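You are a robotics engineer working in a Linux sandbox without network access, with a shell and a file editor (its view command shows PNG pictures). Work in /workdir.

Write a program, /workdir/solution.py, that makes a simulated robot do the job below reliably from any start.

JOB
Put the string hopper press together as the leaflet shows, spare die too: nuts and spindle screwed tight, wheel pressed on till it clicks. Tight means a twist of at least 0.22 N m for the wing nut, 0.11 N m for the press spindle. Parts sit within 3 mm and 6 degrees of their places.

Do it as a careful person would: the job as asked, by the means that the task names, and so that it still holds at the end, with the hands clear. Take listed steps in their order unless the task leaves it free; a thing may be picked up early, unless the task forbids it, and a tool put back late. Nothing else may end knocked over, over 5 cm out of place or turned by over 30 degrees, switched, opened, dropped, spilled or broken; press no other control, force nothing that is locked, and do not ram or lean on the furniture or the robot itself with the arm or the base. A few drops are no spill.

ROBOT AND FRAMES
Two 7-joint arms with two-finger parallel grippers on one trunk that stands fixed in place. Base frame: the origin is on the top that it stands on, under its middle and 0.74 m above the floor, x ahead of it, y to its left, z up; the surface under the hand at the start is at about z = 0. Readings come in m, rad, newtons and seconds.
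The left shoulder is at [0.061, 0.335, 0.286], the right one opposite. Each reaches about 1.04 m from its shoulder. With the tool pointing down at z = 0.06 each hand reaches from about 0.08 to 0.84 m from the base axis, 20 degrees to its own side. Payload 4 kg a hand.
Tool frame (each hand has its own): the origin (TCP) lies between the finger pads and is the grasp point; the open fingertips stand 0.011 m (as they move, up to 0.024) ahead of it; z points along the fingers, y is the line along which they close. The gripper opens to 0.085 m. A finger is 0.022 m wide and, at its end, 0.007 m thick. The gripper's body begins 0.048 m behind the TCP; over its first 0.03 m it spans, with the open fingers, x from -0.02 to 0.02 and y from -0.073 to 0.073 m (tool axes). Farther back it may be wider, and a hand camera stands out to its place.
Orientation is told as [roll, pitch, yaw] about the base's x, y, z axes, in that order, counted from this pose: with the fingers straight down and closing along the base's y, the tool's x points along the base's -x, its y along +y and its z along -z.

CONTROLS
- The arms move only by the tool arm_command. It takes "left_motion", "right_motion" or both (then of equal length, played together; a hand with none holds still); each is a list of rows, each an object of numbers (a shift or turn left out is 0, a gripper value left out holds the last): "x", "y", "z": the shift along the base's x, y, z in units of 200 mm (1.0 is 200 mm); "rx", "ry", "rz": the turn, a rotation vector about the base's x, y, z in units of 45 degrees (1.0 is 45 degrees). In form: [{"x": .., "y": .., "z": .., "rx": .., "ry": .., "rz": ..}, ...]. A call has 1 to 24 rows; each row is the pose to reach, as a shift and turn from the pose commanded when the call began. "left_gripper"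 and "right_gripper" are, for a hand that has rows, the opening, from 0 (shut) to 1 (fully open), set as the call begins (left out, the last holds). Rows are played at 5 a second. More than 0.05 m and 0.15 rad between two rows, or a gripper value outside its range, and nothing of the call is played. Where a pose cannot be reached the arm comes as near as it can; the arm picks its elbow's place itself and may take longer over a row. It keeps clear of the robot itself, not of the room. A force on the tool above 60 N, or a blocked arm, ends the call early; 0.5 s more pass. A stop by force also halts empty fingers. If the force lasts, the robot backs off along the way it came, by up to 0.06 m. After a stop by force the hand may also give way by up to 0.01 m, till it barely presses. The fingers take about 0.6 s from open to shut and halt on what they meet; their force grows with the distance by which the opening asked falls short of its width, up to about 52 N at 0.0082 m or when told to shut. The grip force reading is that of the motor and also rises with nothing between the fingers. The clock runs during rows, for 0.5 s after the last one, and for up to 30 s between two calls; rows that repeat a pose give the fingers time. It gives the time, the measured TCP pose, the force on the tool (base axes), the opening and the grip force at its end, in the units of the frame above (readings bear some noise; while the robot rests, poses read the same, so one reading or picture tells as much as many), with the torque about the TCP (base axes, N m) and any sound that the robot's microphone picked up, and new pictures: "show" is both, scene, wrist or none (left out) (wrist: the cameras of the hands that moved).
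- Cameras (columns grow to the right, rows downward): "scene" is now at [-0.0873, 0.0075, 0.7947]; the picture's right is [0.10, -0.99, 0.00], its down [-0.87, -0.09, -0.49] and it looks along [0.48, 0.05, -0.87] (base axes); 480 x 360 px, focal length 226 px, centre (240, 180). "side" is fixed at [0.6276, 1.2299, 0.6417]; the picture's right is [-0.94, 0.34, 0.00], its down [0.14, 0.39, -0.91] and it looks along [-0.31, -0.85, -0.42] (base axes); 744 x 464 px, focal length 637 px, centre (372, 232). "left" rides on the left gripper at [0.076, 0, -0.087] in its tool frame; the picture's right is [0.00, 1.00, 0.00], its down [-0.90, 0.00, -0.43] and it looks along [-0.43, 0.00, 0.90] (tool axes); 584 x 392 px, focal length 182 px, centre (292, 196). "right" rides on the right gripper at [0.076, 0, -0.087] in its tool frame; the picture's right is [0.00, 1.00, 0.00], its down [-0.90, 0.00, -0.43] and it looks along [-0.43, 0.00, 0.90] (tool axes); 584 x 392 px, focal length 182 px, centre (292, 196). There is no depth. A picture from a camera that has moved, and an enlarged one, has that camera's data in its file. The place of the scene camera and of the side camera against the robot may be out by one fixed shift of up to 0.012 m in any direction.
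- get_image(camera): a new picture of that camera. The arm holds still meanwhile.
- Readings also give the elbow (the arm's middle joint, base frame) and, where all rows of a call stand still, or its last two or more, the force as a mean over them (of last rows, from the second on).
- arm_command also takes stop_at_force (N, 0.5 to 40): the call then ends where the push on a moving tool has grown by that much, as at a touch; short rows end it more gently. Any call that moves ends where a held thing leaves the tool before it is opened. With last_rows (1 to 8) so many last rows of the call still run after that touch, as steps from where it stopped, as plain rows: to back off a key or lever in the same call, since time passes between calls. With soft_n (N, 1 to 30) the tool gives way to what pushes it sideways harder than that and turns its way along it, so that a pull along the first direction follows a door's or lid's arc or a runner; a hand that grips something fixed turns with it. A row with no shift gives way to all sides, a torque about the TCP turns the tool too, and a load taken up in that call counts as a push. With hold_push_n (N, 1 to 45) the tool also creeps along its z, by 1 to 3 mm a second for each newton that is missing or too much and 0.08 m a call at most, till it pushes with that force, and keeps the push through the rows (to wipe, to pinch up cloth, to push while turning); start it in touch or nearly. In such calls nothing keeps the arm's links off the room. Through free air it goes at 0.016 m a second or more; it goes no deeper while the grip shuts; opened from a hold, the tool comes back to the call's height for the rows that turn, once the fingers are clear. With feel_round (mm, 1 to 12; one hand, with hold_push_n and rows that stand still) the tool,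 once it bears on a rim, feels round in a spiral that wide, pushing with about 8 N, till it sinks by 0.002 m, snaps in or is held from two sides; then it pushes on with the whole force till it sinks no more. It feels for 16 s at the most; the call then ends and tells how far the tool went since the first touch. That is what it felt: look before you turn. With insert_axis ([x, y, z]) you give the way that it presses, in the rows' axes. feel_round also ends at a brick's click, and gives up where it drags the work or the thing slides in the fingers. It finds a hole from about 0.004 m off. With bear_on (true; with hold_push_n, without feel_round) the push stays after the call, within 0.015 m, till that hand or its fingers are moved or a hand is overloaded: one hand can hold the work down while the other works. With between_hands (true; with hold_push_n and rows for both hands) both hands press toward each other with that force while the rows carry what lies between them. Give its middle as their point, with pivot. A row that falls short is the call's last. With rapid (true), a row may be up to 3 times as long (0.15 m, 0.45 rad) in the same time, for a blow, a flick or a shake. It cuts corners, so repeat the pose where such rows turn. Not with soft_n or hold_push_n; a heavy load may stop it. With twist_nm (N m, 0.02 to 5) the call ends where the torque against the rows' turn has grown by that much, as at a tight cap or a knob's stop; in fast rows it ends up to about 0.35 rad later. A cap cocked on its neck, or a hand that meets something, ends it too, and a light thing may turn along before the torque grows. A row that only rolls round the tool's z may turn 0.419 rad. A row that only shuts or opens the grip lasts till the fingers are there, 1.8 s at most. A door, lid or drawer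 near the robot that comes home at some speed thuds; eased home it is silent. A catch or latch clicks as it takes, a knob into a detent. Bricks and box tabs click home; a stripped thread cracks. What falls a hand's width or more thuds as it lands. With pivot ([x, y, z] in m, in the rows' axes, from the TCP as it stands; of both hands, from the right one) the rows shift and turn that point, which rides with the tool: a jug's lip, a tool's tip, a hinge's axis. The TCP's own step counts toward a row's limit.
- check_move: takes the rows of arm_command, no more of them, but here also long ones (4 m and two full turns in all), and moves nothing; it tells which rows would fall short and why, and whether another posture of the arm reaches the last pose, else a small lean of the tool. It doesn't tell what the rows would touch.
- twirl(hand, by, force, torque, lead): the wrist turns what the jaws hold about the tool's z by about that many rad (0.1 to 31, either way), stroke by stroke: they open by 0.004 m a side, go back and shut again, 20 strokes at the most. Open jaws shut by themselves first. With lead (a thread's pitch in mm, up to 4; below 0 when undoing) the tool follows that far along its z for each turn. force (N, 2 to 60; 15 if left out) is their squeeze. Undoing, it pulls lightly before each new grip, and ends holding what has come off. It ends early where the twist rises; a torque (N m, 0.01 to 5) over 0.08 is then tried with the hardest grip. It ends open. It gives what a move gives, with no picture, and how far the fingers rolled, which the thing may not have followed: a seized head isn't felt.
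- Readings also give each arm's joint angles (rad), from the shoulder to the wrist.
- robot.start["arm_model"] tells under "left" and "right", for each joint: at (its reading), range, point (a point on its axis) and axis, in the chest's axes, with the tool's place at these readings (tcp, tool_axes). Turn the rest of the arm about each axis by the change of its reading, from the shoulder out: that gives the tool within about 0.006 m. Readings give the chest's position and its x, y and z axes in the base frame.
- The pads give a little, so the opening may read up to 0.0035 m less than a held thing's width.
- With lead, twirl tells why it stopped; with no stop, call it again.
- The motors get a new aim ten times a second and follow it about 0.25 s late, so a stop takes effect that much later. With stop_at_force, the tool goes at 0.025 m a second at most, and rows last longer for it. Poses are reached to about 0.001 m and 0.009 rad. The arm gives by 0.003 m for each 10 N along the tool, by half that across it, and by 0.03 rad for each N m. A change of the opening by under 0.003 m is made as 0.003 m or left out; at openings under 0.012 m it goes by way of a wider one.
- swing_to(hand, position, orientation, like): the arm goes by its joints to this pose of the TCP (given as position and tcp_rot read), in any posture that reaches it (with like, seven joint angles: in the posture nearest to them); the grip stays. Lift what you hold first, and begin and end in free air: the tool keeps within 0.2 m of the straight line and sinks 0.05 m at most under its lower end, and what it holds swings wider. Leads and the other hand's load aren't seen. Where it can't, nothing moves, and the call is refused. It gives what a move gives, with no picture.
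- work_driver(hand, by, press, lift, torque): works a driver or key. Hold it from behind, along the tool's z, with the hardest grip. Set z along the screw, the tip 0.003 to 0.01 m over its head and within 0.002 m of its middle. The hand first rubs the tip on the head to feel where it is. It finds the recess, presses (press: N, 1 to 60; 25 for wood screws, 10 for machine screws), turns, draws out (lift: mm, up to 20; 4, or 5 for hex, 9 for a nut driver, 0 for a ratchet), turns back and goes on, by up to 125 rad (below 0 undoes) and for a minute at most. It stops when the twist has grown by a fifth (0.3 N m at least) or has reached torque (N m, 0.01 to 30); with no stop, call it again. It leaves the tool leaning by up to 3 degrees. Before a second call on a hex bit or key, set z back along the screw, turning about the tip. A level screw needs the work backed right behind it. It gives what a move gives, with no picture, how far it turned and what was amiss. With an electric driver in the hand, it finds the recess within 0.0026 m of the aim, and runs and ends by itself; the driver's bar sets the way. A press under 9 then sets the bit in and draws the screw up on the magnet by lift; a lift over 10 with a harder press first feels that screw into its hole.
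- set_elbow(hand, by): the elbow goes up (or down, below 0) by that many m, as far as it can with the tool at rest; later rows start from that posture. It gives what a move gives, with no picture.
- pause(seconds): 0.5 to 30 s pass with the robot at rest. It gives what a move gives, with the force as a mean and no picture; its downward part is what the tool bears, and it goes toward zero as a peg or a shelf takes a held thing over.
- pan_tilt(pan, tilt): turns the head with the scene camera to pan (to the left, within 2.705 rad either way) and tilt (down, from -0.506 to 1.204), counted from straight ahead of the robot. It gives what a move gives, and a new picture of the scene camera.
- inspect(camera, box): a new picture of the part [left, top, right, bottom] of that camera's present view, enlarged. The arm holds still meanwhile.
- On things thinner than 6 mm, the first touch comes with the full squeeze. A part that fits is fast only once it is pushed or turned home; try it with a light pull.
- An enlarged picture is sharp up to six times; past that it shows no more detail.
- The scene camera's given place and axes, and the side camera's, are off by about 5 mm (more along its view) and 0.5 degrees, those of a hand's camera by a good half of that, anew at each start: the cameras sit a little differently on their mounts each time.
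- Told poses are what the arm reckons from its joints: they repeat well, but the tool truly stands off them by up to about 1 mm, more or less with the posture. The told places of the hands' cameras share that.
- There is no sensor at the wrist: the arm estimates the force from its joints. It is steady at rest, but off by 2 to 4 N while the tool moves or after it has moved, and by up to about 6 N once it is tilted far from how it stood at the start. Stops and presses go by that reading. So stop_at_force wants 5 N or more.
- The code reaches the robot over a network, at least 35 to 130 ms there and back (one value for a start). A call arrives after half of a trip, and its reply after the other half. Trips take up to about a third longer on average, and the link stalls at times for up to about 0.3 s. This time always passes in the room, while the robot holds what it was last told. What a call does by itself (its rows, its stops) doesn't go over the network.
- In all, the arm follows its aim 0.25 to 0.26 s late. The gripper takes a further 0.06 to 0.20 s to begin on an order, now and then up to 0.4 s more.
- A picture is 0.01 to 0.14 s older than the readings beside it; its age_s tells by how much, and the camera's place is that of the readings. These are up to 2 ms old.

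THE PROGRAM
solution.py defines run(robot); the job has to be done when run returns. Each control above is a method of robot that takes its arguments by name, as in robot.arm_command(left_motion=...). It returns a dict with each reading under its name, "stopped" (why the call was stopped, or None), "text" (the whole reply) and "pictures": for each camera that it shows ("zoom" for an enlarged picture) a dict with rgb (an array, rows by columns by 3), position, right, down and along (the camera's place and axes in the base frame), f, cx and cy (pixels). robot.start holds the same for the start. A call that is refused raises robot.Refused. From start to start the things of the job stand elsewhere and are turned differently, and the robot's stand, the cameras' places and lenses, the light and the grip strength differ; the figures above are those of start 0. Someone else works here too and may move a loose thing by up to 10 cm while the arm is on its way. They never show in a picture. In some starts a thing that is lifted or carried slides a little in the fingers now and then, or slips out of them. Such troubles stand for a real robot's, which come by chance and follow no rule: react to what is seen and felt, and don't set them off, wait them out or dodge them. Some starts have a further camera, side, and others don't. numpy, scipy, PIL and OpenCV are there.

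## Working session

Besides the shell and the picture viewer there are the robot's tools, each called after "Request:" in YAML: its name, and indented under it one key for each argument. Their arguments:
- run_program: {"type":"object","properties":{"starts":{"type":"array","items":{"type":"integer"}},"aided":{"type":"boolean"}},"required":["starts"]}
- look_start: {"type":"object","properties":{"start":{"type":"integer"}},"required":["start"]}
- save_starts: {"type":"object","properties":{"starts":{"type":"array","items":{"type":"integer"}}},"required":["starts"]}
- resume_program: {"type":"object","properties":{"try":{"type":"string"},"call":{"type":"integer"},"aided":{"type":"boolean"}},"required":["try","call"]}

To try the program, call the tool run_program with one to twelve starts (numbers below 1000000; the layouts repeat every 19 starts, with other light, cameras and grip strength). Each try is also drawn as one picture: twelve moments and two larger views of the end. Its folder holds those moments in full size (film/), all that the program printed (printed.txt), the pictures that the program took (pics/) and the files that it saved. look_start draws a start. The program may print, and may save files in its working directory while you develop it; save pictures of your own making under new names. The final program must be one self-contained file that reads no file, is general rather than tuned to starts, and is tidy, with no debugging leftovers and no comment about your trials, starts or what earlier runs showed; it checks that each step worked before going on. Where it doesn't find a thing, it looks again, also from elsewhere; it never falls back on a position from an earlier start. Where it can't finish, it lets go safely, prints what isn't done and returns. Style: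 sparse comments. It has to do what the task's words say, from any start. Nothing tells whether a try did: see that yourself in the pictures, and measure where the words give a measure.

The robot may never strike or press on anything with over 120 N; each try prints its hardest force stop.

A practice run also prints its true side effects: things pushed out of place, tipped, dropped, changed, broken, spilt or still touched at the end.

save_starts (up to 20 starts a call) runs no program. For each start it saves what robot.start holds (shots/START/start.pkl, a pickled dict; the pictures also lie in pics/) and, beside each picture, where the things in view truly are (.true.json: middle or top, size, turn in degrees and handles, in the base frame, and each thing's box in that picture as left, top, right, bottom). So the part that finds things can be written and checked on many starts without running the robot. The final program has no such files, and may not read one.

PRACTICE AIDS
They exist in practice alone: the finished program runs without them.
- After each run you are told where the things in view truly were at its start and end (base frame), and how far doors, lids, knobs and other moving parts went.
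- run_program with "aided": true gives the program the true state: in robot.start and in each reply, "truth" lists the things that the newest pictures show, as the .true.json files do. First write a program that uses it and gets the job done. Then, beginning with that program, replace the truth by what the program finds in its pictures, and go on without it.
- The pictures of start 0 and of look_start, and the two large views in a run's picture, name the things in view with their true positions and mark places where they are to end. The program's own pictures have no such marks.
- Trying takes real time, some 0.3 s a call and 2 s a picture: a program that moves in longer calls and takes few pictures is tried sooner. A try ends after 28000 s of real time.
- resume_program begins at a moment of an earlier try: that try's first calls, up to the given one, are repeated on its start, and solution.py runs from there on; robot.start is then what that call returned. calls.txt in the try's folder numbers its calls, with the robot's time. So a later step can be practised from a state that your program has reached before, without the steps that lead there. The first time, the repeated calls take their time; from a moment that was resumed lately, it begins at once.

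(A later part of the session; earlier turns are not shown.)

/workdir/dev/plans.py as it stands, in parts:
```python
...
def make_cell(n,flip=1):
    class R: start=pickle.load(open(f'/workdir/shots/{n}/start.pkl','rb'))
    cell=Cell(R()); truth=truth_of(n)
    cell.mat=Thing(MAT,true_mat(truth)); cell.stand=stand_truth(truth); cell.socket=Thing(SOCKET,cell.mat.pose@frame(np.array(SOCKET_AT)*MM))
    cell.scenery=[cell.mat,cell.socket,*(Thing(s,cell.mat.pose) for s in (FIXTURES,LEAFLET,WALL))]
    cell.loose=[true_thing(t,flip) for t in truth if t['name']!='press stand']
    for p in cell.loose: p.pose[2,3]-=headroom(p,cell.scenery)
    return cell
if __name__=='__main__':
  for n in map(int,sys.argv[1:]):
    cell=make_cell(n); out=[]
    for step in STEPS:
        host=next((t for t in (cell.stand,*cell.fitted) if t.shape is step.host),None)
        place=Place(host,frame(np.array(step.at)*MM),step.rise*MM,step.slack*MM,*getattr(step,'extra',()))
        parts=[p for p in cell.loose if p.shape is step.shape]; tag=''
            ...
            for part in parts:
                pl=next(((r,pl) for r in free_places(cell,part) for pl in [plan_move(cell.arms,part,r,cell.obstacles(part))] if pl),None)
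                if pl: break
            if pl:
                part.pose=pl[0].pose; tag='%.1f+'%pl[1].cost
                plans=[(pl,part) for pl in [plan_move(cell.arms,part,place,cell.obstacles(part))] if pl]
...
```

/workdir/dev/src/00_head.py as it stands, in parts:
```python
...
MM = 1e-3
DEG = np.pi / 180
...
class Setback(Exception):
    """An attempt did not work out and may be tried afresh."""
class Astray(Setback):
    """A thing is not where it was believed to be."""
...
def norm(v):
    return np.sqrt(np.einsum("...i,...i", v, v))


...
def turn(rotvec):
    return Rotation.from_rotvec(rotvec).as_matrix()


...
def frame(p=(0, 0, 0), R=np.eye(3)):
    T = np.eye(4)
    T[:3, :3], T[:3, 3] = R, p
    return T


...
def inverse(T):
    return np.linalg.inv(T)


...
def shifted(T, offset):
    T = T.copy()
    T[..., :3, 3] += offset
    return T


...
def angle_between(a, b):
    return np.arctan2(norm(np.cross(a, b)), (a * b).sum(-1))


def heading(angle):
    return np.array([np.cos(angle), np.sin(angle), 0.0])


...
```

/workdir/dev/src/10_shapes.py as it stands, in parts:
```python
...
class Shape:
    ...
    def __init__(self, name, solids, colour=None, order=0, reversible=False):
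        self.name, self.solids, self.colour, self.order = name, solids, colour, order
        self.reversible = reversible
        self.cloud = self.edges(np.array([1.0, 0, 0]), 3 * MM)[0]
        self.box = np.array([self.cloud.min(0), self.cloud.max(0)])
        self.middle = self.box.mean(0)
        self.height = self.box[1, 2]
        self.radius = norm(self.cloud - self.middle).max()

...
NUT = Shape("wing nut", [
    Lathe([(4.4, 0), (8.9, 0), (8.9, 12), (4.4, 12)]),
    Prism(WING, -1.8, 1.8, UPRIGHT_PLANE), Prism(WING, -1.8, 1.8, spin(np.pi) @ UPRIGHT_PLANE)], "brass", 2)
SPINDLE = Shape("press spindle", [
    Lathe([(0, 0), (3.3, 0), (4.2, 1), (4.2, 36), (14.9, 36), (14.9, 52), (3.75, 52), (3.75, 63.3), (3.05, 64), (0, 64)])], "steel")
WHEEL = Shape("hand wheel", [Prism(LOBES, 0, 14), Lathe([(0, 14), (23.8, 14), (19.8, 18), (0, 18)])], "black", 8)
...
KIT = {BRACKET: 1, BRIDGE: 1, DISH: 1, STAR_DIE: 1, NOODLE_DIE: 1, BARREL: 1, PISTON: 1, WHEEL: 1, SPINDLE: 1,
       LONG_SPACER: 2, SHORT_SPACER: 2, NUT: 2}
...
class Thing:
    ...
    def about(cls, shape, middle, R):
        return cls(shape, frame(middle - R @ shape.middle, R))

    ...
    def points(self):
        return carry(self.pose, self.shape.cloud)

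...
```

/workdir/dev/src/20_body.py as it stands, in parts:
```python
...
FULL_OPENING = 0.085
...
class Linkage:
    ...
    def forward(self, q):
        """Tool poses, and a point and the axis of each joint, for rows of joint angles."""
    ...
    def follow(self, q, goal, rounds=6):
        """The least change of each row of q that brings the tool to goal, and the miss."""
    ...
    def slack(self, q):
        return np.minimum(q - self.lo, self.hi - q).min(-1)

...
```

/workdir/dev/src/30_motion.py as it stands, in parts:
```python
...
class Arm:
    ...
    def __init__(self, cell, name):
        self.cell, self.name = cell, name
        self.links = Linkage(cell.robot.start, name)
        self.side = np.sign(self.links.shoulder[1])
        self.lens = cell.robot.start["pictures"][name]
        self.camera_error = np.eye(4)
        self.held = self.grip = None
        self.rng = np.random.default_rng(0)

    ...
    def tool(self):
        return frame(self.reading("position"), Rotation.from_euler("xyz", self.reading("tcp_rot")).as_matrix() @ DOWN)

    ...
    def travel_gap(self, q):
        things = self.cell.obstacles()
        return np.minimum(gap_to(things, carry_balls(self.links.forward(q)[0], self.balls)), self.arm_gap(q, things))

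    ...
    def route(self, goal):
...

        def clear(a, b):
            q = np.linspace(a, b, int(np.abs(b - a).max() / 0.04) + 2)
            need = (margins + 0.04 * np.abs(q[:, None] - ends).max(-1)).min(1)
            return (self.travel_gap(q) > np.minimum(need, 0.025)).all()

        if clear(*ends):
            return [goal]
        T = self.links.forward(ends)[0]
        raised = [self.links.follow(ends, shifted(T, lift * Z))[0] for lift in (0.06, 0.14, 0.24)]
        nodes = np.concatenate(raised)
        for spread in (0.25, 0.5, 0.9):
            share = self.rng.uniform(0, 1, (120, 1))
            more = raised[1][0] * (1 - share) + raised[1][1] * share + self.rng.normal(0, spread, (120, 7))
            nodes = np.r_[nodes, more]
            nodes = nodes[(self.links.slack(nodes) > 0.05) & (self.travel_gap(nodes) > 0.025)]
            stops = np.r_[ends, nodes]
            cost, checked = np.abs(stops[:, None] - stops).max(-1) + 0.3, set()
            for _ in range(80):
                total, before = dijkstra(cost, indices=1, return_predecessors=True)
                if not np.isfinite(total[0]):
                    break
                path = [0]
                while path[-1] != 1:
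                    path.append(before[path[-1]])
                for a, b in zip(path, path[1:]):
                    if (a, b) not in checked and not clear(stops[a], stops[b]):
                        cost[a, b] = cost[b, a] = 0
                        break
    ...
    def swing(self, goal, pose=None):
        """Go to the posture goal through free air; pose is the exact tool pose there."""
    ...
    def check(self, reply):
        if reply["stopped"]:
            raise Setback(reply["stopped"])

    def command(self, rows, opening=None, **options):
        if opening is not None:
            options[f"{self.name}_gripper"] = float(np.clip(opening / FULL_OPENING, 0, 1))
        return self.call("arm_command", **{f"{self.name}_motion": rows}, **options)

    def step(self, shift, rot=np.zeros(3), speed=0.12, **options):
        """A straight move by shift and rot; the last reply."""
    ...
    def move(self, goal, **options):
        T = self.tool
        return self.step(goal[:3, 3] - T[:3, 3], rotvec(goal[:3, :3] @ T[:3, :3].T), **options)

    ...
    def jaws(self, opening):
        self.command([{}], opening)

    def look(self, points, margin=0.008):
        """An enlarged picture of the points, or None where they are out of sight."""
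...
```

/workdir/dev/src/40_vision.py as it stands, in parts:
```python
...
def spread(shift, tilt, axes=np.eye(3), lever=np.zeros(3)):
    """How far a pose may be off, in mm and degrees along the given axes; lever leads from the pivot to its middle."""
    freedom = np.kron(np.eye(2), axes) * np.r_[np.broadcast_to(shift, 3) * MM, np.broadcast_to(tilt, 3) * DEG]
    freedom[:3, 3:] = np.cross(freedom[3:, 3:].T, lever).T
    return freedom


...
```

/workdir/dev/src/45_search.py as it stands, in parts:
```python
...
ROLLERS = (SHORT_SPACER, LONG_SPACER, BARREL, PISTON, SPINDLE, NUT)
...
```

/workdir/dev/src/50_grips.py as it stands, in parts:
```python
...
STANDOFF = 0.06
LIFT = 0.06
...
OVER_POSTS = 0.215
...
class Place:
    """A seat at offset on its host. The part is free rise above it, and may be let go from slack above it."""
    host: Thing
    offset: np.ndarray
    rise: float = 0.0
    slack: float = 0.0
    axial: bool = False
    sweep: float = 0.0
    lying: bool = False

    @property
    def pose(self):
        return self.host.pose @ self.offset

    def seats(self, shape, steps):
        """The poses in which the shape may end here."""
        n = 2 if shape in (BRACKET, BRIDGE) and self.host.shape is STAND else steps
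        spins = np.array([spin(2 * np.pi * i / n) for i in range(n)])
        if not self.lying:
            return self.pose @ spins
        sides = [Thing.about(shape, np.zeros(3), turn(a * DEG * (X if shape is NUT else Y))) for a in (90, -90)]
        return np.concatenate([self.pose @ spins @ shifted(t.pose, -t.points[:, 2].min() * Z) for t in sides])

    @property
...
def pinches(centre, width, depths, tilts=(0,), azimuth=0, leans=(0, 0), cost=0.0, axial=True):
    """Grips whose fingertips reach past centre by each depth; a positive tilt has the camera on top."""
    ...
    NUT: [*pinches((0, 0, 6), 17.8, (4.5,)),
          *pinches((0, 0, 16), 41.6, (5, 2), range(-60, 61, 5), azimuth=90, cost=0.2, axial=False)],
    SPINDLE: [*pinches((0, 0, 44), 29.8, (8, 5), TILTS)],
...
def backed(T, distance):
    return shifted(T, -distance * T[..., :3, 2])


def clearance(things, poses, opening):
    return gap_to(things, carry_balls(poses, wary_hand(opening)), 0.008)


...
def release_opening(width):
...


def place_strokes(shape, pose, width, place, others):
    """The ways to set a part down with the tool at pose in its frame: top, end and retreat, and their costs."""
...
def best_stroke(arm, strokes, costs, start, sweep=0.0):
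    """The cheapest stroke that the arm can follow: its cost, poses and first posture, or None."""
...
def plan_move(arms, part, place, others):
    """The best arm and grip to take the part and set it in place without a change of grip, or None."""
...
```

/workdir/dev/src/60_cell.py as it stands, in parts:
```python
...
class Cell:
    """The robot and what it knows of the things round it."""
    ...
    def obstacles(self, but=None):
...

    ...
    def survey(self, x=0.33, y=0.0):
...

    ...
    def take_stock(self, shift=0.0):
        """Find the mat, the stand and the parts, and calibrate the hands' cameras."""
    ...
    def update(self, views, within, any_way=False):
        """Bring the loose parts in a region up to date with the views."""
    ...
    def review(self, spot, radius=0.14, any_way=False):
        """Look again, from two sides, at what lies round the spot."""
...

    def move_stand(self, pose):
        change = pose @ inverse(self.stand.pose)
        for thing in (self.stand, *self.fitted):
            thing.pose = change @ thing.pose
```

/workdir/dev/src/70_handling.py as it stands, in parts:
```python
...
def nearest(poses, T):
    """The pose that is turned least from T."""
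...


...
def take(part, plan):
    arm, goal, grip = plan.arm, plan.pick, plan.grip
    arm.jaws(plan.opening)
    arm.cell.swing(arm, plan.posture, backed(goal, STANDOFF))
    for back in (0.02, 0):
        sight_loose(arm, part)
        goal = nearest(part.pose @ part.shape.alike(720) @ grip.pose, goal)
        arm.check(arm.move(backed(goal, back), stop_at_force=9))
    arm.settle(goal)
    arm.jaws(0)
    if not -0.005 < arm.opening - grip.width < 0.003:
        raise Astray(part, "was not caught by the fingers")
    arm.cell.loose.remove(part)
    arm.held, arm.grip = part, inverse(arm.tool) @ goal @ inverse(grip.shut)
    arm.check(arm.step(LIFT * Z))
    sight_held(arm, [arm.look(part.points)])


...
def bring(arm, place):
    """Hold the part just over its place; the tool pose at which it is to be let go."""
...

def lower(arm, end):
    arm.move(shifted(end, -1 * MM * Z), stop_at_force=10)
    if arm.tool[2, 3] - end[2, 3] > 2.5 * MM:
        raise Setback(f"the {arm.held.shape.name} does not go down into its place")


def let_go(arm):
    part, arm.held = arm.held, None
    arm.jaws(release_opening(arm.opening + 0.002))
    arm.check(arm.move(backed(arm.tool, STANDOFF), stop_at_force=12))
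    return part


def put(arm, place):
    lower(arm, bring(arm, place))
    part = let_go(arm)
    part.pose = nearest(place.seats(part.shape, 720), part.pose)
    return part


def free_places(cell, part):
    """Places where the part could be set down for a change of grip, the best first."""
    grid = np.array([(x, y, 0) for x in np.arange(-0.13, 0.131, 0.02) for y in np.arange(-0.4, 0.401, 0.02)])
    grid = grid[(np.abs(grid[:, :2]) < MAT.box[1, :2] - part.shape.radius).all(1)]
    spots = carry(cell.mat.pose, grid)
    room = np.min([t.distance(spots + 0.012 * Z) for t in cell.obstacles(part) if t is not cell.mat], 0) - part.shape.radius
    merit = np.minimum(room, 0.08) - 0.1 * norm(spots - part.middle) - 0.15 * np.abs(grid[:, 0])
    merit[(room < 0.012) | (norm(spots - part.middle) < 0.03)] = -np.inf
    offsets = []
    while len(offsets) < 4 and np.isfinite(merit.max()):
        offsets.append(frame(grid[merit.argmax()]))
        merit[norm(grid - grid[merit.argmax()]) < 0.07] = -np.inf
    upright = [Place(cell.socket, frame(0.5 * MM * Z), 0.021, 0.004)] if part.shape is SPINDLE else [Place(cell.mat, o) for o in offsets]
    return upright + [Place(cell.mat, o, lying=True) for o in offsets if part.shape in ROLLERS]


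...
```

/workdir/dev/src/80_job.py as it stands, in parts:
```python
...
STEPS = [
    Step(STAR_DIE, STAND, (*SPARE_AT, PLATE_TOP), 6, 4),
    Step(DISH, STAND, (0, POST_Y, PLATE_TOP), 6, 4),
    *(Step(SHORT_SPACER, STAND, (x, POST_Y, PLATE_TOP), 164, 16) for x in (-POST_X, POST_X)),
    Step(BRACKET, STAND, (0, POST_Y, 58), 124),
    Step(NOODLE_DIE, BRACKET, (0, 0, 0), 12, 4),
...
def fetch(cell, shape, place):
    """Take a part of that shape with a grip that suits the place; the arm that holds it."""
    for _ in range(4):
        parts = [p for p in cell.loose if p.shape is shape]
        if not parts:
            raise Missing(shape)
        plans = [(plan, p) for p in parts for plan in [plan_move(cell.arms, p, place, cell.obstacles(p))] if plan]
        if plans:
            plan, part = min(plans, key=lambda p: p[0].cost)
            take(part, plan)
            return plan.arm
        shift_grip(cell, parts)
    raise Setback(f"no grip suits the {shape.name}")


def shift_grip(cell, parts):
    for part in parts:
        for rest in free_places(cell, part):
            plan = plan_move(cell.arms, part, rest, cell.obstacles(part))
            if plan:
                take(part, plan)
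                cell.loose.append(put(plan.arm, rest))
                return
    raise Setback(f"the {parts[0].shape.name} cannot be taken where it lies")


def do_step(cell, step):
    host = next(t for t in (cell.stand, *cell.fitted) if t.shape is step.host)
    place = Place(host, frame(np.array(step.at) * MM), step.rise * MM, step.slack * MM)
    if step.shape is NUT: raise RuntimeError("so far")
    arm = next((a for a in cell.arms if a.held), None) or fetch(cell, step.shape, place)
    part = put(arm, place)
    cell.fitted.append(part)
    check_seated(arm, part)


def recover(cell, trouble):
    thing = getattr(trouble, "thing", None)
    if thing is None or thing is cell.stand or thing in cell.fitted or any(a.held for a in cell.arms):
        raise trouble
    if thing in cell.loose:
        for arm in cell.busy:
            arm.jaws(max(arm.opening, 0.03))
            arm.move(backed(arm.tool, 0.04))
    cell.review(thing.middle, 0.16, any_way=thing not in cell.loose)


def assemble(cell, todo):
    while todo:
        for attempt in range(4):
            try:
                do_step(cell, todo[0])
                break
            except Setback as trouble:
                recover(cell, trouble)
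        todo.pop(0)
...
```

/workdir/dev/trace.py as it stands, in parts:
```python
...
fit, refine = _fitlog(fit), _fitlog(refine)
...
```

View /workdir/runs/014_start0/film.png

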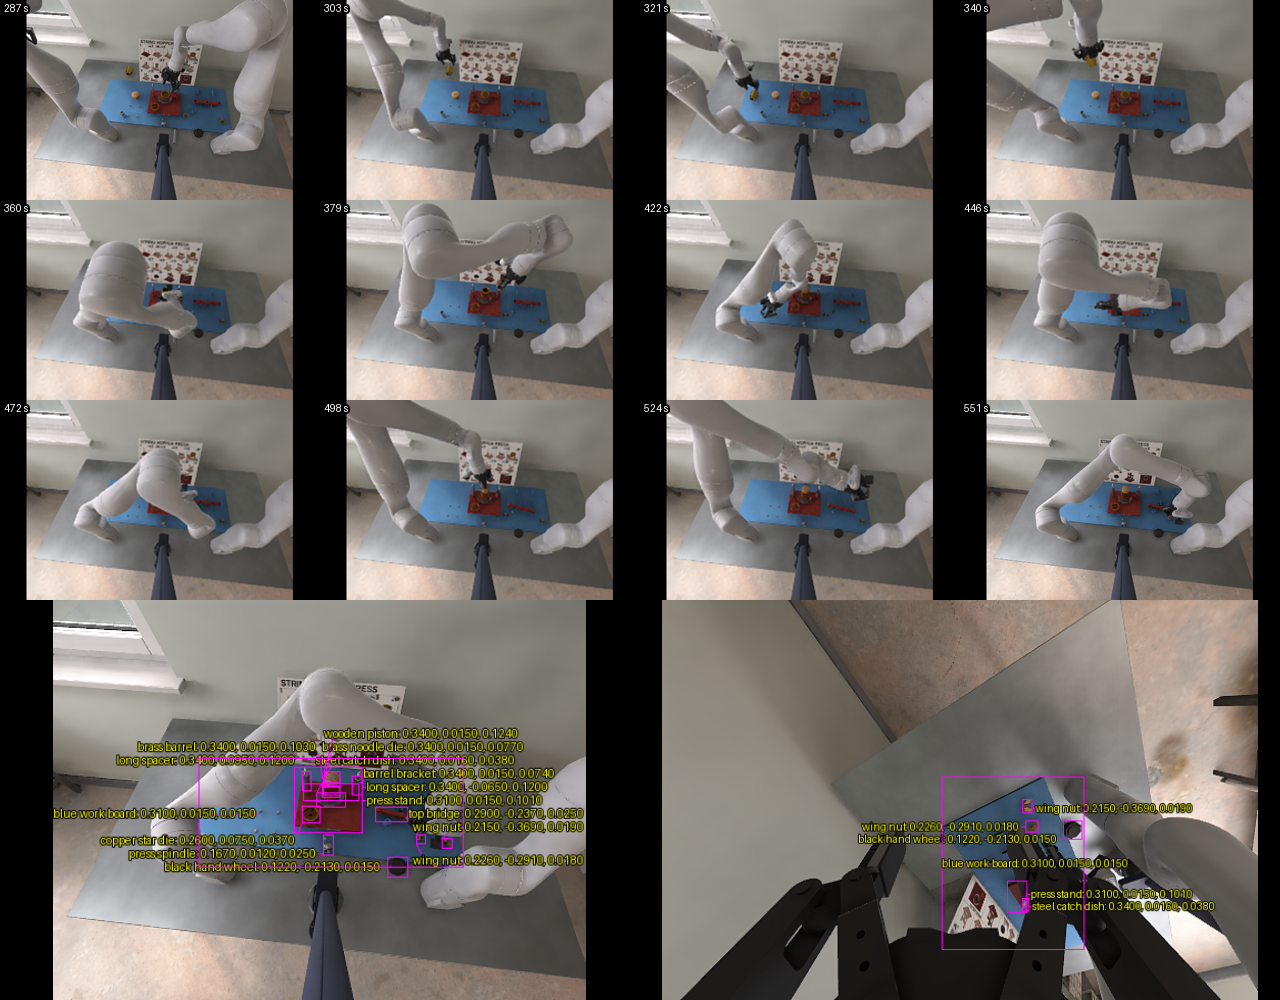

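```bash
cd /workdir; python3 - <<'EOF'
def sub(p,a,b,n=1):
    s=open(p).read(); assert a in s,(p,a); open(p,'w').write(s.replace(a,b))
p='dev/src/50_grips.py'
sub(p,"*pinches((0, 0, 16), 41.6, (5, 2), range(-60, 61, 5), azimuth=90, cost=0.2, axial=False)]","*pinches((0, 0, 16), 41.6, (5, 3.5, 2), range(-60, 76, 5), azimuth=90, cost=0.2, axial=False)]")
sub(p,"    lying: bool = False\n","    attitudes: tuple = (np.eye(3),)\n")
sub(p,'''        if not self.lying:
            return self.pose @ spins
        sides = [Thing.about(shape, np.zeros(3), turn(a * DEG * (X if shape is NUT else Y))) for a in (90, -90)]
        return np.concatenate([self.pose @ spins @ shifted(t.pose, -t.points[:, 2].min() * Z) for t in sides])
''','''        ways = [Thing.about(shape, np.zeros(3), R) for R in self.attitudes]
        return np.concatenate([self.pose @ spins @ shifted(t.pose, -t.points[:, 2].min() * Z) for t in ways])
''')
sub('dev/src/10_shapes.py',"""        self.middle = self.box.mean(0)
""","""        self.middle = self.box.mean(0) * ([1, 1, 1] if order == 1 else Z)
""")
p='dev/src/30_motion.py'
s=open(p).read(); a=s.index("        T = self.links.forward(ends)[0]\n"); b=s.index("            for _ in range(80):")
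s=s[:a]+'''        T = self.links.forward(ends)[0]
        nodes = np.concatenate([self.links.follow(ends, shifted(T, lift * Z))[0] for lift in (0.03, 0.07, 0.14, 0.24)])
        for stray in (0.15, 0.3, 0.5, 0.9):
            share = self.rng.uniform(0, 1, (120, 1))
            q = ends[0] * (1 - share) + ends[1] * share + self.rng.normal(0, stray, (120, 7))
            via = self.links.forward(q)[0]
            via[:, :3, 3] = T[0, :3, 3] * (1 - share) + T[1, :3, 3] * share + stray * self.rng.uniform((-0.4, -0.4, 0), (0.4, 0.4, 0.7), (120, 3))
            nodes = np.r_[nodes, self.links.follow(q, via, 3)[0]]
            nodes = nodes[(self.links.slack(nodes) > 0.05) & (self.travel_gap(nodes) > 0.025)]
            stops = np.r_[ends, nodes]
            height = self.links.forward(stops)[0][:, 2, 3] * (4 if self.held else 0)
            cost, checked = np.abs(stops[:, None] - stops).max(-1) + np.abs(height[:, None] - height) + 0.3, set()
'''+s[b:]
s=s.replace("self.held = self.grip = None","self.held = self.grip = self.rested = None")
open(p,'w').write(s)

p='dev/src/70_handling.py'
sub(p,'''    arm.held, arm.grip = part, inverse''','''    arm.held, arm.rested, arm.grip = part, part.pose[:3, :3], inverse''')
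sub(p,'''    if not -0.005 < arm.opening - grip.width < 0.003:
''','''    if not max(grip.width - 0.005, 0.002) < arm.opening < grip.width + 0.0035:
        arm.jaws(plan.opening)
''')
s=open(p).read(); a=s.index('def lower'); b=s.index('def free_places')
s=s[:a]+'''def lower(arm, end):
    """Push the part down to where it is let go, feeling round for the hole if it catches on a rim."""
    for _ in range(3):
        arm.step((end[2, 3] - arm.tool[2, 3] - 1 * MM) * Z, stop_at_force=10)
        if arm.tool[2, 3] < end[2, 3] + 2.5 * MM:
            return
        arm.command([{}], hold_push_n=10, feel_round=4, insert_axis=[0, 0, -1])
    raise Setback(f"the {arm.held.shape.name} does not go down into its place")


def let_go(arm, width):
    arm.held = None
    arm.jaws(release_opening(width + 0.002))
    arm.check(arm.move(backed(arm.tool, STANDOFF), stop_at_force=12))


def put(arm, place):
    """Set the held part in its place; it is loose until it has been checked."""
    part, width = arm.held, arm.opening
    end = bring(arm, place)
    seat = nearest(place.seats(part.shape, 720), part.pose)
    try:
        lower(arm, end)
    except Astray:
        pass  # What slips out this low may well have dropped into its place.
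    part.pose = seat
    arm.cell.loose.append(part)
    let_go(arm, width)


'''+s[b:]
s=s.replace('''def free_places(cell, part):''','''def free_places(cell, part, attitudes=(np.eye(3),)):''')
s=s[:s.index("    upright = [Place(cell.socket")]+'''    return [Place(cell.mat, offset, attitudes=attitudes) for offset in offsets]


def rests(cell, part):
    """Where the part may wait for a new grip: upright if it can be, else lying with more room round it."""
    upright = [Place(cell.socket, frame(0.5 * MM * Z), 0.021, 0.004)] if part.shape is SPINDLE else free_places(cell, part)
    sides = tuple(turn(a * DEG * (X if part.shape is NUT else Y)) for a in (90, -90))
    return upright + free_places(cell, part, sides if part.shape in ROLLERS else (part.pose[:3, :3],))


def set_down(arm):
    """Put what the arm holds back on the mat, much as it lay before."""
    cell, part = arm.cell, arm.held
    for place in free_places(cell, part, (arm.rested,)):
        strokes, costs = place_strokes(part.shape, inverse(arm.grip), arm.opening, place, cell.obstacles())
        if best := best_stroke(arm, strokes, costs, arm.joints):
            cell.swing(arm, best[2], best[1][0])
            arm.move(shifted(best[1][1], -2 * MM * Z), stop_at_force=7)
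            cell.loose.append(part)
            return let_go(arm, arm.opening)
    raise Setback(f"there is no room to put the {part.shape.name} down")


def check_seated(arm, part):
    """Count the part as fitted if it is seen where it should be."""
    cell, view = arm.cell, arm.look(part.points, 0.012)
    seen = fit(part, [view], spread((1.5, 1.5, 1.2), (2, 2, 0)), cell.obstacles(part))
    if seen.score < 0.3 or norm(seen.thing.middle - part.middle) > 2.8 * MM or angle_between(seen.thing.axis, Z) > 4 * DEG:
        part.pose = refine(part, [view], cell.obstacles(part), 4, 10).thing.pose
        raise Astray(part, "does not sit in its place")
    cell.loose.remove(part)
    cell.fitted.append(part)
'''
open(p,'w').write(s)

p='dev/src/80_job.py'
s=open(p).read(); s=s[:s.index('def shift_grip')]+'''def shift_grip(cell, parts):
    for part in parts:
        for rest in rests(cell, part):
            if plan := plan_move(cell.arms, part, rest, cell.obstacles(part)):
                take(part, plan)
                return put(plan.arm, rest)
    raise Astray(parts[0], "cannot be taken where it lies")


def do_step(cell, step):
    host = next(t for t in (cell.stand, *cell.fitted) if t.shape is step.host)
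    place = Place(host, frame(np.array(step.at) * MM), step.rise * MM, step.slack * MM)
    if step.shape is NUT: raise RuntimeError("so far")
    arm = next((a for a in cell.arms if a.held), None) or fetch(cell, step.shape, place)
    part = arm.held
    put(arm, place)
    check_seated(arm, part)


def back_off(arm):
    """Get the hand out into free air, upwards if it holds something."""
    if arm.held:
        over_stand = norm((arm.held.middle - arm.cell.stand.middle)[:2]) < 0.15
        arm.step(np.clip((OVER_POSTS if over_stand else LIFT) - arm.held.points[:, 2].min(), 0, 1) * Z, stop_at_force=15)
    elif clearance(arm.cell.obstacles(), arm.tool, FULL_OPENING) < 0.008:
        arm.move(backed(arm.tool, 0.04), stop_at_force=12)


def recover(cell, trouble, attempt):
    """Bring the hands and what is known of the bench to a state from which the step can be tried again."""
    thing = getattr(trouble, "thing", None)
    for arm in list(cell.busy):
        back_off(arm)
        if arm.held and (thing is arm.held or (thing is None and attempt % 2)):
            thing = arm.held
            set_down(arm)
    if isinstance(trouble, Missing):
        cell.search(attempt)
    elif thing is cell.stand:
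        raise RuntimeError("stand moved")
    elif thing is not None:
        cell.review(thing.middle, 0.16, any_way=True)


def assemble(cell, todo):
    while todo:
        trouble = None
        for attempt in range(10):
            try:
                if trouble:
                    recover(cell, trouble, attempt)
                do_step(cell, todo[0])
                break
            except Setback as setback:
                trouble = setback
        else:
            raise trouble
        todo.pop(0)


def run(robot):
    cell, todo = Cell(robot), list(STEPS)
    cell.take_stock()
    assemble(cell, todo)
'''
open(p,'w').write(s)
p='dev/src/60_cell.py'
sub(p,'''    def move_stand(''','''    def search(self, attempt):
        """Survey the whole bench again, from other places than before."""
        for arm in self.arms:
            arm.jaws(FULL_OPENING)
        shift = 0.06 * heading(2.4 * attempt)
        self.update(self.survey(0.3 + shift[0], self.mat.pose[1, 3] + shift[1]), self.on_bench, any_way=True)

    def move_stand(''')
sub('dev/plans.py','free_places(cell,part)','rests(cell,part)')
sub('dev/plans.py',"*getattr(step,'extra',())","step.shape in (NUT,SPINDLE,WHEEL),1.65*(step.shape is NUT)")
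sub('dev/plans.py',"cell=make_cell(n); out=[]","cell=make_cell(n%19,1 if n<19 else -1); out=[]")
sub('dev/plans.py',"part.pose=pl[0].pose;","part.pose=pl[0].seats(part.shape,1)[0];")
sub('dev/plans.py',"        if not parts:","        if step.shape in SKIP: cell.loose=[p for p in cell.loose if p is not parts[0]] if parts else cell.loose; cell.fitted.append(Thing(step.shape,place.pose)); continue\n        if not parts:")
sub('dev/plans.py',"if __name__=='__main__':","import os\nSKIP=[s for s in KIT if s not in (NUT,SPINDLE,WHEEL)] if os.environ.get('LATE') else []\nif __name__=='__main__':")
EOF
dev/build.sh dev/trace.py; (LATE=1 python3 dev/plans.py $(seq 0 18) > /tmp/a.txt 2>&1 & LATE=1 python3 dev/plans.py $(seq 19 37) > /tmp/b.txt 2>&1; wait); cat /tmp/a.txt /tmp/b.txt
```

```text
0 3.5+2.0l [FAIL wing nut [ 0.22 -0.37  0.02] [-1.   0.2  0. ]] 3.0+0.7l 1.2l
1 [FAIL wing nut [ 0.17 -0.17  0.01] [ 0.9 -0.5  0. ]] [FAIL wing nut [ 0.15 -0.22  0.01] [-0.3 -0.9  0. ]] 2.7+0.8l 1.8l
2 [3.9+FAIL wing nut [ 0.23 -0.36  0.02] [ 0. -1.  0.]] [3.7+FAIL wing nut [ 0.29 -0.44  0.02] [0. 0. 1.]] 2.6+0.7l 0.9l
3 [FAIL wing nut [ 0.22 -0.3   0.02] [-0. -1.  0.]] [FAIL wing nut [0.18 0.   0.01] [ 0.8 -0.7  0. ]] 3.1+0.6l 1.6l
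4 4.2+1.6r 3.5+2.2l 4.8+1.0l 2.0l
5 [FAIL wing nut [0.11 0.08 0.01] [ 0.3 -0.9  0. ]] [FAIL wing nut [0.2  0.07 0.02] [1.  0.1 0. ]] 4.6+0.7l 1.3l
6 4.0+2.3l 3.9+2.1l 2.4+0.9l 1.8l
7 3.5+2.2l [FAIL wing nut [ 0.18 -0.1   0.01] [ 0.1 -1.   0. ]] 2.6+1.0l 1.3l
8 3.4+2.7l 5.2+1.9l 2.6+0.7l 1.1l
9 [4.2+FAIL wing nut [ 0.26 -0.38  0.02] [0. 0. 1.]] [FAIL wing nut [ 0.15 -0.34  0.02] [-0.4  0.9  0. ]] 2.3+0.7l 1.3l
10 3.4+3.0l 3.5+2.8l 3.2+0.9l 2.3l
11 4.1+2.3r 3.3+2.1l 3.3+1.7l [4.6+FAIL hand wheel [ 0.25 -0.45  0.02] [0. 0. 1.]]
12 3.9+2.5l [3.5+FAIL wing nut [ 0.25 -0.44  0.02] [0. 0. 1.]] 2.6+0.7l 1.0l
13 [4.2+FAIL wing nut [ 0.33 -0.34  0.02] [ 0. -1.  0.]] 3.7+1.8r 2.9+1.0r 1.0l
14 3.5+1.7l 3.9+1.9l 2.6+0.8l [2.2+FAIL hand wheel [ 0.27 -0.44  0.02] [0. 0. 1.]]
15 [5.4+FAIL wing nut [ 0.27 -0.44  0.02] [0. 0. 1.]] [FAIL wing nut [ 0.17 -0.31  0.01] [-0.8 -0.6  0. ]] 2.6+1.0l 1.5l
16 3.7+2.7r [FAIL wing nut [0.14 0.01 0.01] [-1.  -0.1  0. ]] 2.7+0.8l 1.3l
17 [FAIL wing nut [ 0.17 -0.13  0.01] [-0.5  0.8  0. ]] [FAIL wing nut [ 0.16 -0.26  0.01] [-0.1 -1.   0. ]] 3.3+0.7l 1.4l
18 [FAIL wing nut [ 0.19 -0.2   0.02] [-0.5 -0.9  0. ]] [FAIL wing nut [ 0.15 -0.29  0.02] [-1.   0.3  0. ]] [3.9+FAIL press spindle [ 0.2  -0.34  0.02] [1. 0. 0.]] 1.0l
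19 [3.8+FAIL wing nut [ 0.24 -0.39  0.02] [0. 0. 1.]] [FAIL wing nut [ 0.23 -0.13  0.02] [1.  0.2 0. ]] 3.9+0.7l 1.2l
20 3.7+1.7l 3.7+2.5l 2.3+0.8l 1.8l
21 3.6+2.6l [3.3+FAIL wing nut [ 0.29 -0.44  0.02] [0. 0. 1.]] 2.6+0.7l 0.9l
22 [2.4+FAIL wing nut [ 0.23 -0.05  0.02] [ 0. -1.  0.]] 3.5+2.6l 4.1+0.6l 1.6l
23 3.7+2.3l 3.6+2.2l 2.9+1.0l 2.0l
24 [2.7+FAIL wing nut [0.38 0.25 0.02] [ 0. -1.  0.]] [FAIL wing nut [0.11 0.08 0.01] [-0.3  0.9  0. ]] [2.5+FAIL press spindle [ 0.26 -0.34  0.02] [1. 0. 0.]] 1.3l
25 [2.8+FAIL wing nut [ 0.22 -0.17  0.02] [ 0. -1.  0.]] [FAIL wing nut [0.21 0.06 0.02] [-0.9 -0.3  0. ]] 4.5+0.9l 1.8l
26 3.8+2.2l [FAIL wing nut [ 0.18 -0.1   0.01] [-0.1  1.   0. ]] 2.7+1.0l 1.3l
27 4.0+2.7l [FAIL wing nut [ 0.23 -0.04  0.02] [-1.   0.1  0. ]] 2.7+0.7l 1.1l
28 [FAIL wing nut [ 0.09 -0.11  0.01] [-0.8  0.6  0. ]] [FAIL wing nut [ 0.15 -0.34  0.02] [ 0.4 -0.9  0. ]] 4.4+0.7l 1.3l
29 3.3+3.1l [4.6+FAIL wing nut [ 0.29 -0.34  0.02] [ 0. -1.  0.]] 2.9+0.9l 2.3l
30 3.9+2.3r [FAIL wing nut [ 0.15 -0.23  0.01] [ 0.4 -0.9  0. ]] 3.0+1.7l [4.6+FAIL hand wheel [ 0.25 -0.45  0.02] [0. 0. 1.]]
31 [3.1+FAIL wing nut [ 0.23 -0.44  0.02] [0. 0. 1.]] [FAIL wing nut [0.15 0.03 0.01] [ 0. -1.  0.]] 3.1+0.7l 1.0l
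32 3.5+2.9r [FAIL wing nut [ 0.29 -0.09  0.02] [-0.8  0.6  0. ]] 2.8+1.0r 1.0l
33 4.8+1.7l 3.3+1.9l 2.7+0.8l [2.2+FAIL hand wheel [ 0.27 -0.44  0.02] [0. 0. 1.]]
34 [3.6+FAIL wing nut [ 0.27 -0.44  0.02] [0. 0. 1.]] [FAIL wing nut [ 0.17 -0.31  0.01] [0.8 0.6 0. ]] 3.4+1.0l 1.5l
35 4.6+2.7r 3.9+2.5l 3.1+0.8l 1.3l
36 [FAIL wing nut [ 0.17 -0.13  0.01] [ 0.5 -0.8  0. ]] [FAIL wing nut [ 0.16 -0.26  0.01] [0.1 1.  0. ]] [4.0+FAIL press spindle [0.43 0.27 0.02] [1. 0. 0.]] 1.4l
37 4.4+2.5l [FAIL wing nut [ 0.19 -0.2   0.02] [0.5 0.9 0. ]] [3.3+FAIL press spindle [ 0.2  -0.34  0.02] [1. 0. 0.]] 1.0l
```

Request:
run_program:
  starts: [2,3,4,5,6,7]

```text
start 2: the program ran to its end; ended at 433 s after 288 calls; force stops 0; side effects: none; picture: runs/015_start2/film.png
truly, at the start (base frame, m): press stand middle [0.36, -0.035, 0.101], turned -90.0 degrees; steel catch dish middle [0.533, 0.375, 0.02], turned 56.0 degrees; short spacer middle [0.269, 0.329, 0.03], turned 72.0 degrees; long spacer middle [0.223, 0.328, 0.05], turned -178.0 degrees; short spacer middle [0.233, -0.029, 0.03], turned 53.0 degrees; long spacer middle [0.216, 0.286, 0.05], turned 62.0 degrees; barrel bracket middle [0.475, -0.325, 0.028], turned -90.0 degrees; brass noodle die middle [0.147, 0.097, 0.009], turned -171.0 degrees; copper star die middle [0.355, 0.326, 0.019], turned 69.0 degrees; brass barrel middle [0.485, 0.239, 0.041], turned -64.0 degrees; wooden piston middle [0.395, 0.137, 0.036], turned -117.0 degrees; top bridge middle [0.385, -0.325, 0.03], turned -90.0 degrees; wing nut middle [0.235, -0.258, 0.019], turned -23.0 degrees; wing nut middle [0.321, -0.39, 0.019], turned 31.0 degrees; press spindle middle [0.304, -0.286, 0.025], turned 5.0 degrees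; black hand wheel middle [0.182, -0.148, 0.017], turned 71.0 degrees
truly, at the end (base frame, m): press stand middle [0.36, -0.035, 0.101], turned -90.0 degrees; steel catch dish middle [0.39, -0.034, 0.038], turned -21.0 degrees; short spacer middle [0.39, 0.046, 0.048], turned -31.0 degrees; long spacer middle [0.39, -0.115, 0.12], turned 81.0 degrees; short spacer middle [0.39, -0.115, 0.048], turned 23.0 degrees; long spacer middle [0.39, 0.046, 0.12], turned -21.0 degrees; barrel bracket middle [0.391, -0.035, 0.074], turned -90.0 degrees; brass noodle die middle [0.391, -0.035, 0.077], turned 142.0 degrees; copper star die middle [0.31, 0.026, 0.037], turned 24.0 degrees; brass barrel middle [0.392, -0.035, 0.103], turned -94.0 degrees; wooden piston middle [0.392, -0.035, 0.124], turned -177.0 degrees; top bridge middle [0.391, -0.035, 0.168], turned -90.0 degrees; wing nut middle [0.235, -0.258, 0.019], turned -23.0 degrees; wing nut middle [0.321, -0.39, 0.019], turned 31.0 degrees; press spindle middle [0.304, -0.286, 0.025], turned 5.0 degrees; black hand wheel middle [0.182, -0.148, 0.017], turned 71.0 degrees
RuntimeError: so far

start 3: the program ran to its end; ended at 184 s after 107 calls; force stops 0; side effects: pr short0 is still touched; picture: runs/015_start3/film.png
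truly, at the start (base frame, m): press stand middle [0.395, 0.031, 0.101], turned 103.0 degrees; steel catch dish middle [0.448, 0.471, 0.02], turned 103.0 degrees; short spacer middle [0.291, 0.198, 0.03], turned 167.0 degrees; long spacer middle [0.195, 0.156, 0.05], turned -121.0 degrees; short spacer middle [0.245, 0.145, 0.03], turned 73.0 degrees; long spacer middle [0.149, 0.088, 0.01], turned 91.0 degrees; barrel bracket middle [0.475, -0.225, 0.028], turned -90.0 degrees; brass noodle die middle [0.16, 0.381, 0.009], turned -40.0 degrees; copper star die middle [0.367, 0.358, 0.019], turned -147.0 degrees; brass barrel middle [0.492, 0.308, 0.041], turned 101.0 degrees; wooden piston middle [0.387, 0.235, 0.036], turned -78.0 degrees; top bridge middle [0.385, -0.225, 0.03], turned -90.0 degrees; wing nut middle [0.184, 0.003, 0.009], turned 49.0 degrees; wing nut middle [0.224, -0.298, 0.019], turned -1.0 degrees; press spindle middle [0.168, -0.225, 0.015], turned 90.0 degrees; black hand wheel middle [0.316, -0.282, 0.019], turned -132.0 degrees
truly, at the end (base frame, m): press stand middle [0.395, 0.031, 0.101], turned 102.0 degrees; steel catch dish middle [0.366, 0.026, 0.038], turned 61.0 degrees; short spacer middle [0.357, -0.139, 0.252], turned -173.0 degrees; long spacer middle [0.195, 0.156, 0.05], turned -121.0 degrees; short spacer middle [0.245, 0.145, 0.03], turned 73.0 degrees; long spacer middle [0.149, 0.088, 0.01], turned 91.0 degrees; barrel bracket middle [0.475, -0.225, 0.028], turned -90.0 degrees; brass noodle die middle [0.16, 0.381, 0.009], turned -40.0 degrees; copper star die middle [0.458, -0.016, 0.037], turned -121.0 degrees; brass barrel middle [0.492, 0.308, 0.041], turned 101.0 degrees; wooden piston middle [0.387,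 0.235, 0.036], turned -78.0 degrees; top bridge middle [0.385, -0.225, 0.03], turned -90.0 degrees; wing nut middle [0.184, 0.003, 0.009], turned 49.0 degrees; wing nut middle [0.224, -0.298, 0.019], turned -1.0 degrees; press spindle middle [0.168, -0.225, 0.015], turned 90.0 degrees; black hand wheel middle [0.316, -0.282, 0.019], turned -132.0 degrees
RuntimeError: stand moved

start 4: the program ran to its end; ended at 611 s after 412 calls; force stops 0; side effects: none; picture: runs/015_start4/film.png
truly, at the start (base frame, m): press stand middle [0.389, 0.047, 0.101], turned 75.0 degrees; steel catch dish middle [0.516, 0.469, 0.02], turned 176.0 degrees; short spacer middle [0.289, 0.36, 0.03], turned 40.0 degrees; long spacer middle [0.227, 0.347, 0.05], turned 54.0 degrees; short spacer middle [0.226, 0.184, 0.03], turned -69.0 degrees; long spacer middle [0.161, 0.387, 0.04], turned -134.0 degrees; barrel bracket middle [0.475, -0.225, 0.028], turned -90.0 degrees; brass noodle die middle [0.234, 0.432, 0.019], turned -15.0 degrees; copper star die middle [0.366, 0.427, 0.019], turned 89.0 degrees; brass barrel middle [0.465, 0.325, 0.041], turned -90.0 degrees; wooden piston middle [0.386, 0.253, 0.036], turned -116.0 degrees; top bridge middle [0.385, -0.225, 0.03], turned -90.0 degrees; wing nut middle [0.193, 0.125, 0.019], turned -166.0 degrees; wing nut middle [0.201, -0.171, 0.019], turned 95.0 degrees; press spindle middle [0.24, -0.005, 0.025], turned 62.0 degrees; black hand wheel middle [0.231, -0.296, 0.019], turned 116.0 degrees
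truly, at the end (base frame, m): press stand middle [0.389, 0.047, 0.101], turned 75.0 degrees; steel catch dish middle [0.36, 0.054, 0.038], turned -64.0 degrees; short spacer middle [0.338, -0.023, 0.048], turned -95.0 degrees; long spacer middle [0.339, -0.023, 0.12], turned -51.0 degrees; short spacer middle [0.381, 0.132, 0.048], turned 158.0 degrees; long spacer middle [0.381, 0.132, 0.12], turned 105.0 degrees; barrel bracket middle [0.36, 0.055, 0.074], turned -106.0 degrees; brass noodle die middle [0.36, 0.054, 0.077], turned -99.0 degrees; copper star die middle [0.422, -0.024, 0.037], turned 98.0 degrees; brass barrel middle [0.36, 0.054, 0.103], turned -151.0 degrees; wooden piston middle [0.36, 0.054, 0.124], turned -177.0 degrees; top bridge middle [0.36, 0.055, 0.168], turned -105.0 degrees; wing nut middle [0.193, 0.125, 0.019], turned -166.0 degrees; wing nut middle [0.201, -0.171, 0.019], turned 95.0 degrees; press spindle middle [0.24, -0.005, 0.025], turned 62.0 degrees; black hand wheel middle [0.231, -0.296, 0.019], turned 116.0 degrees
RuntimeError: so far

start 5: the program ran to its end; ended at 201 s after 121 calls; force stops 0; side effects: pr short0 is still touched; picture: runs/015_start5/film.png
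truly, at the start (base frame, m): press stand middle [0.322, 0.027, 0.101], turned 94.0 degrees; steel catch dish middle [0.411, 0.518, 0.017], turned 31.0 degrees; short spacer middle [0.097, 0.451, 0.01], turned -83.0 degrees; long spacer middle [0.177, 0.19, 0.05], turned 45.0 degrees; short spacer middle [0.117, 0.252, 0.02], turned -131.0 degrees; long spacer middle [0.162, 0.009, 0.05], turned 148.0 degrees; barrel bracket middle [0.425, -0.225, 0.028], turned -90.0 degrees; brass noodle die middle [0.157, 0.392, 0.019], turned -16.0 degrees; copper star die middle [0.419, 0.331, 0.019], turned -173.0 degrees; brass barrel middle [0.332, 0.315, 0.041], turned -79.0 degrees; wooden piston middle [0.401, 0.222, 0.036], turned -157.0 degrees; top bridge middle [0.335, -0.225, 0.03], turned -90.0 degrees; wing nut middle [0.197, 0.072, 0.019], turned 94.0 degrees; wing nut middle [0.112, 0.081, 0.009], turned 19.0 degrees; press spindle middle [0.095, -0.139, 0.015], turned 24.0 degrees; black hand wheel middle [0.192, -0.241, 0.019], turned -62.0 degrees
truly, at the end (base frame, m): press stand middle [0.322, 0.027, 0.101], turned 94.0 degrees; steel catch dish middle [0.292, 0.026, 0.038], turned 169.0 degrees; short spacer middle [0.202, 0.079, 0.251], turned 85.0 degrees; long spacer middle [0.177, 0.19, 0.05], turned 45.0 degrees; short spacer middle [0.297, -0.055, 0.048], turned 52.0 degrees; long spacer middle [0.162, 0.009, 0.05], turned 148.0 degrees; barrel bracket middle [0.425, -0.225, 0.028], turned -90.0 degrees; brass noodle die middle [0.157, 0.392, 0.019], turned -16.0 degrees; copper star die middle [0.376, -0.029, 0.037], turned -147.0 degrees; brass barrel middle [0.332, 0.315, 0.041], turned -79.0 degrees; wooden piston middle [0.401, 0.222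, 0.036], turned -157.0 degrees; top bridge middle [0.335, -0.225, 0.03], turned -90.0 degrees; wing nut middle [0.197, 0.072, 0.019], turned 94.0 degrees; wing nut middle [0.112, 0.081, 0.009], turned 19.0 degrees; press spindle middle [0.095, -0.139, 0.015], turned 24.0 degrees; black hand wheel middle [0.192, -0.241, 0.019], turned -62.0 degrees
RuntimeError: stand moved

start 6: the program ran to its end; ended at 578 s after 379 calls; force stops 0; side effects: none; picture: runs/015_start6/film.png
truly, at the start (base frame, m): press stand middle [0.356, 0.071, 0.101], turned -90.0 degrees; steel catch dish middle [0.504, 0.516, 0.019], turned -106.0 degrees; short spacer middle [0.268, 0.336, 0.03], turned -132.0 degrees; long spacer middle [0.267, 0.249, 0.05], turned 148.0 degrees; short spacer middle [0.2, 0.135, 0.03], turned -29.0 degrees; long spacer middle [0.314, 0.402, 0.05], turned 170.0 degrees; barrel bracket middle [0.47, -0.219, 0.028], turned -90.0 degrees; brass noodle die middle [0.218, 0.453, 0.019], turned 85.0 degrees; copper star die middle [0.328, 0.52, 0.016], turned 64.0 degrees; brass barrel middle [0.511, 0.329, 0.041], turned 143.0 degrees; wooden piston middle [0.4, 0.237, 0.036], turned -76.0 degrees; top bridge middle [0.38, -0.219, 0.03], turned -90.0 degrees; wing nut middle [0.207, 0.06, 0.019], turned 110.0 degrees; wing nut middle [0.255, -0.119, 0.019], turned -56.0 degrees; press spindle middle [0.149, 0.046, 0.015], turned 94.0 degrees; black hand wheel middle [0.234, -0.275, 0.019], turned 116.0 degrees
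truly, at the end (base frame, m): press stand middle [0.356, 0.071, 0.101], turned -90.0 degrees; steel catch dish middle [0.387, 0.072, 0.038], turned -138.0 degrees; short spacer middle [0.387, 0.15, 0.048], turned 125.0 degrees; long spacer middle [0.387, 0.151, 0.12], turned 98.0 degrees; short spacer middle [0.386, -0.01, 0.048], turned -96.0 degrees; long spacer middle [0.386, -0.009, 0.12], turned 77.0 degrees; barrel bracket middle [0.387, 0.071, 0.074], turned -90.0 degrees; brass noodle die middle [0.387, 0.071, 0.077], turned -55.0 degrees; copper star die middle [0.307, 0.131, 0.037], turned -74.0 degrees; brass barrel middle [0.387, 0.071, 0.103], turned 84.0 degrees; wooden piston middle [0.388, 0.071, 0.124], turned -102.0 degrees; top bridge middle [0.387, 0.072, 0.168], turned -90.0 degrees; wing nut middle [0.207, 0.06, 0.019], turned 110.0 degrees; wing nut middle [0.255, -0.119, 0.019], turned -56.0 degrees; press spindle middle [0.149, 0.046, 0.015], turned 94.0 degrees; black hand wheel middle [0.234, -0.275, 0.019], turned 116.0 degrees
RuntimeError: so far

start 7: the program ran to its end; ended at 175 s after 105 calls; force stops 0; side effects: pr short0 is still touched; picture: runs/015_start7/film.png
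truly, at the start (base frame, m): press stand middle [0.371, 0.045, 0.101], turned 19.0 degrees; steel catch dish middle [0.361, 0.504, 0.02], turned 77.0 degrees; short spacer middle [0.197, 0.116, 0.03], turned -72.0 degrees; long spacer middle [0.174, 0.397, 0.04], turned 5.0 degrees; short spacer middle [0.196, 0.057, 0.03], turned 16.0 degrees; long spacer middle [0.288, 0.214, 0.05], turned -166.0 degrees; barrel bracket middle [0.475, -0.225, 0.028], turned -90.0 degrees; brass noodle die middle [0.18, 0.234, 0.016], turned 107.0 degrees; copper star die middle [0.35, 0.381, 0.019], turned 8.0 degrees; brass barrel middle [0.488, 0.412, 0.041], turned -115.0 degrees; wooden piston middle [0.379, 0.256, 0.036], turned 30.0 degrees; top bridge middle [0.385, -0.225, 0.03], turned -90.0 degrees; wing nut middle [0.182, -0.103, 0.009], turned 7.0 degrees; wing nut middle [0.267, -0.238, 0.019], turned -147.0 degrees; press spindle middle [0.306, -0.3, 0.025], turned 29.0 degrees; black hand wheel middle [0.151, -0.186, 0.009], turned 58.0 degrees
truly, at the end (base frame, m): press stand middle [0.371, 0.045, 0.101], turned 19.0 degrees; steel catch dish middle [0.36, 0.073, 0.038], turned 7.0 degrees; short spacer middle [0.228, -0.023, 0.25], turned -38.0 degrees; long spacer middle [0.174, 0.397, 0.04], turned 5.0 degrees; short spacer middle [0.196, 0.057, 0.03], turned 16.0 degrees; long spacer middle [0.288, 0.214, 0.05], turned -166.0 degrees; barrel bracket middle [0.475, -0.225, 0.028], turned -90.0 degrees; brass noodle die middle [0.18, 0.234, 0.016], turned 107.0 degrees; copper star die middle [0.331, -0.023, 0.037], turned -55.0 degrees; brass barrel middle [0.488, 0.412, 0.041], turned -115.0 degrees; wooden piston middle [0.379, 0.256, 0.036],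 turned 30.0 degrees; top bridge middle [0.385, -0.225, 0.03], turned -90.0 degrees; wing nut middle [0.182, -0.103, 0.009], turned 7.0 degrees; wing nut middle [0.267, -0.238, 0.019], turned -147.0 degrees; press spindle middle [0.306, -0.3, 0.025], turned 29.0 degrees; black hand wheel middle [0.151, -0.186, 0.009], turned 58.0 degrees
RuntimeError: stand moved
```

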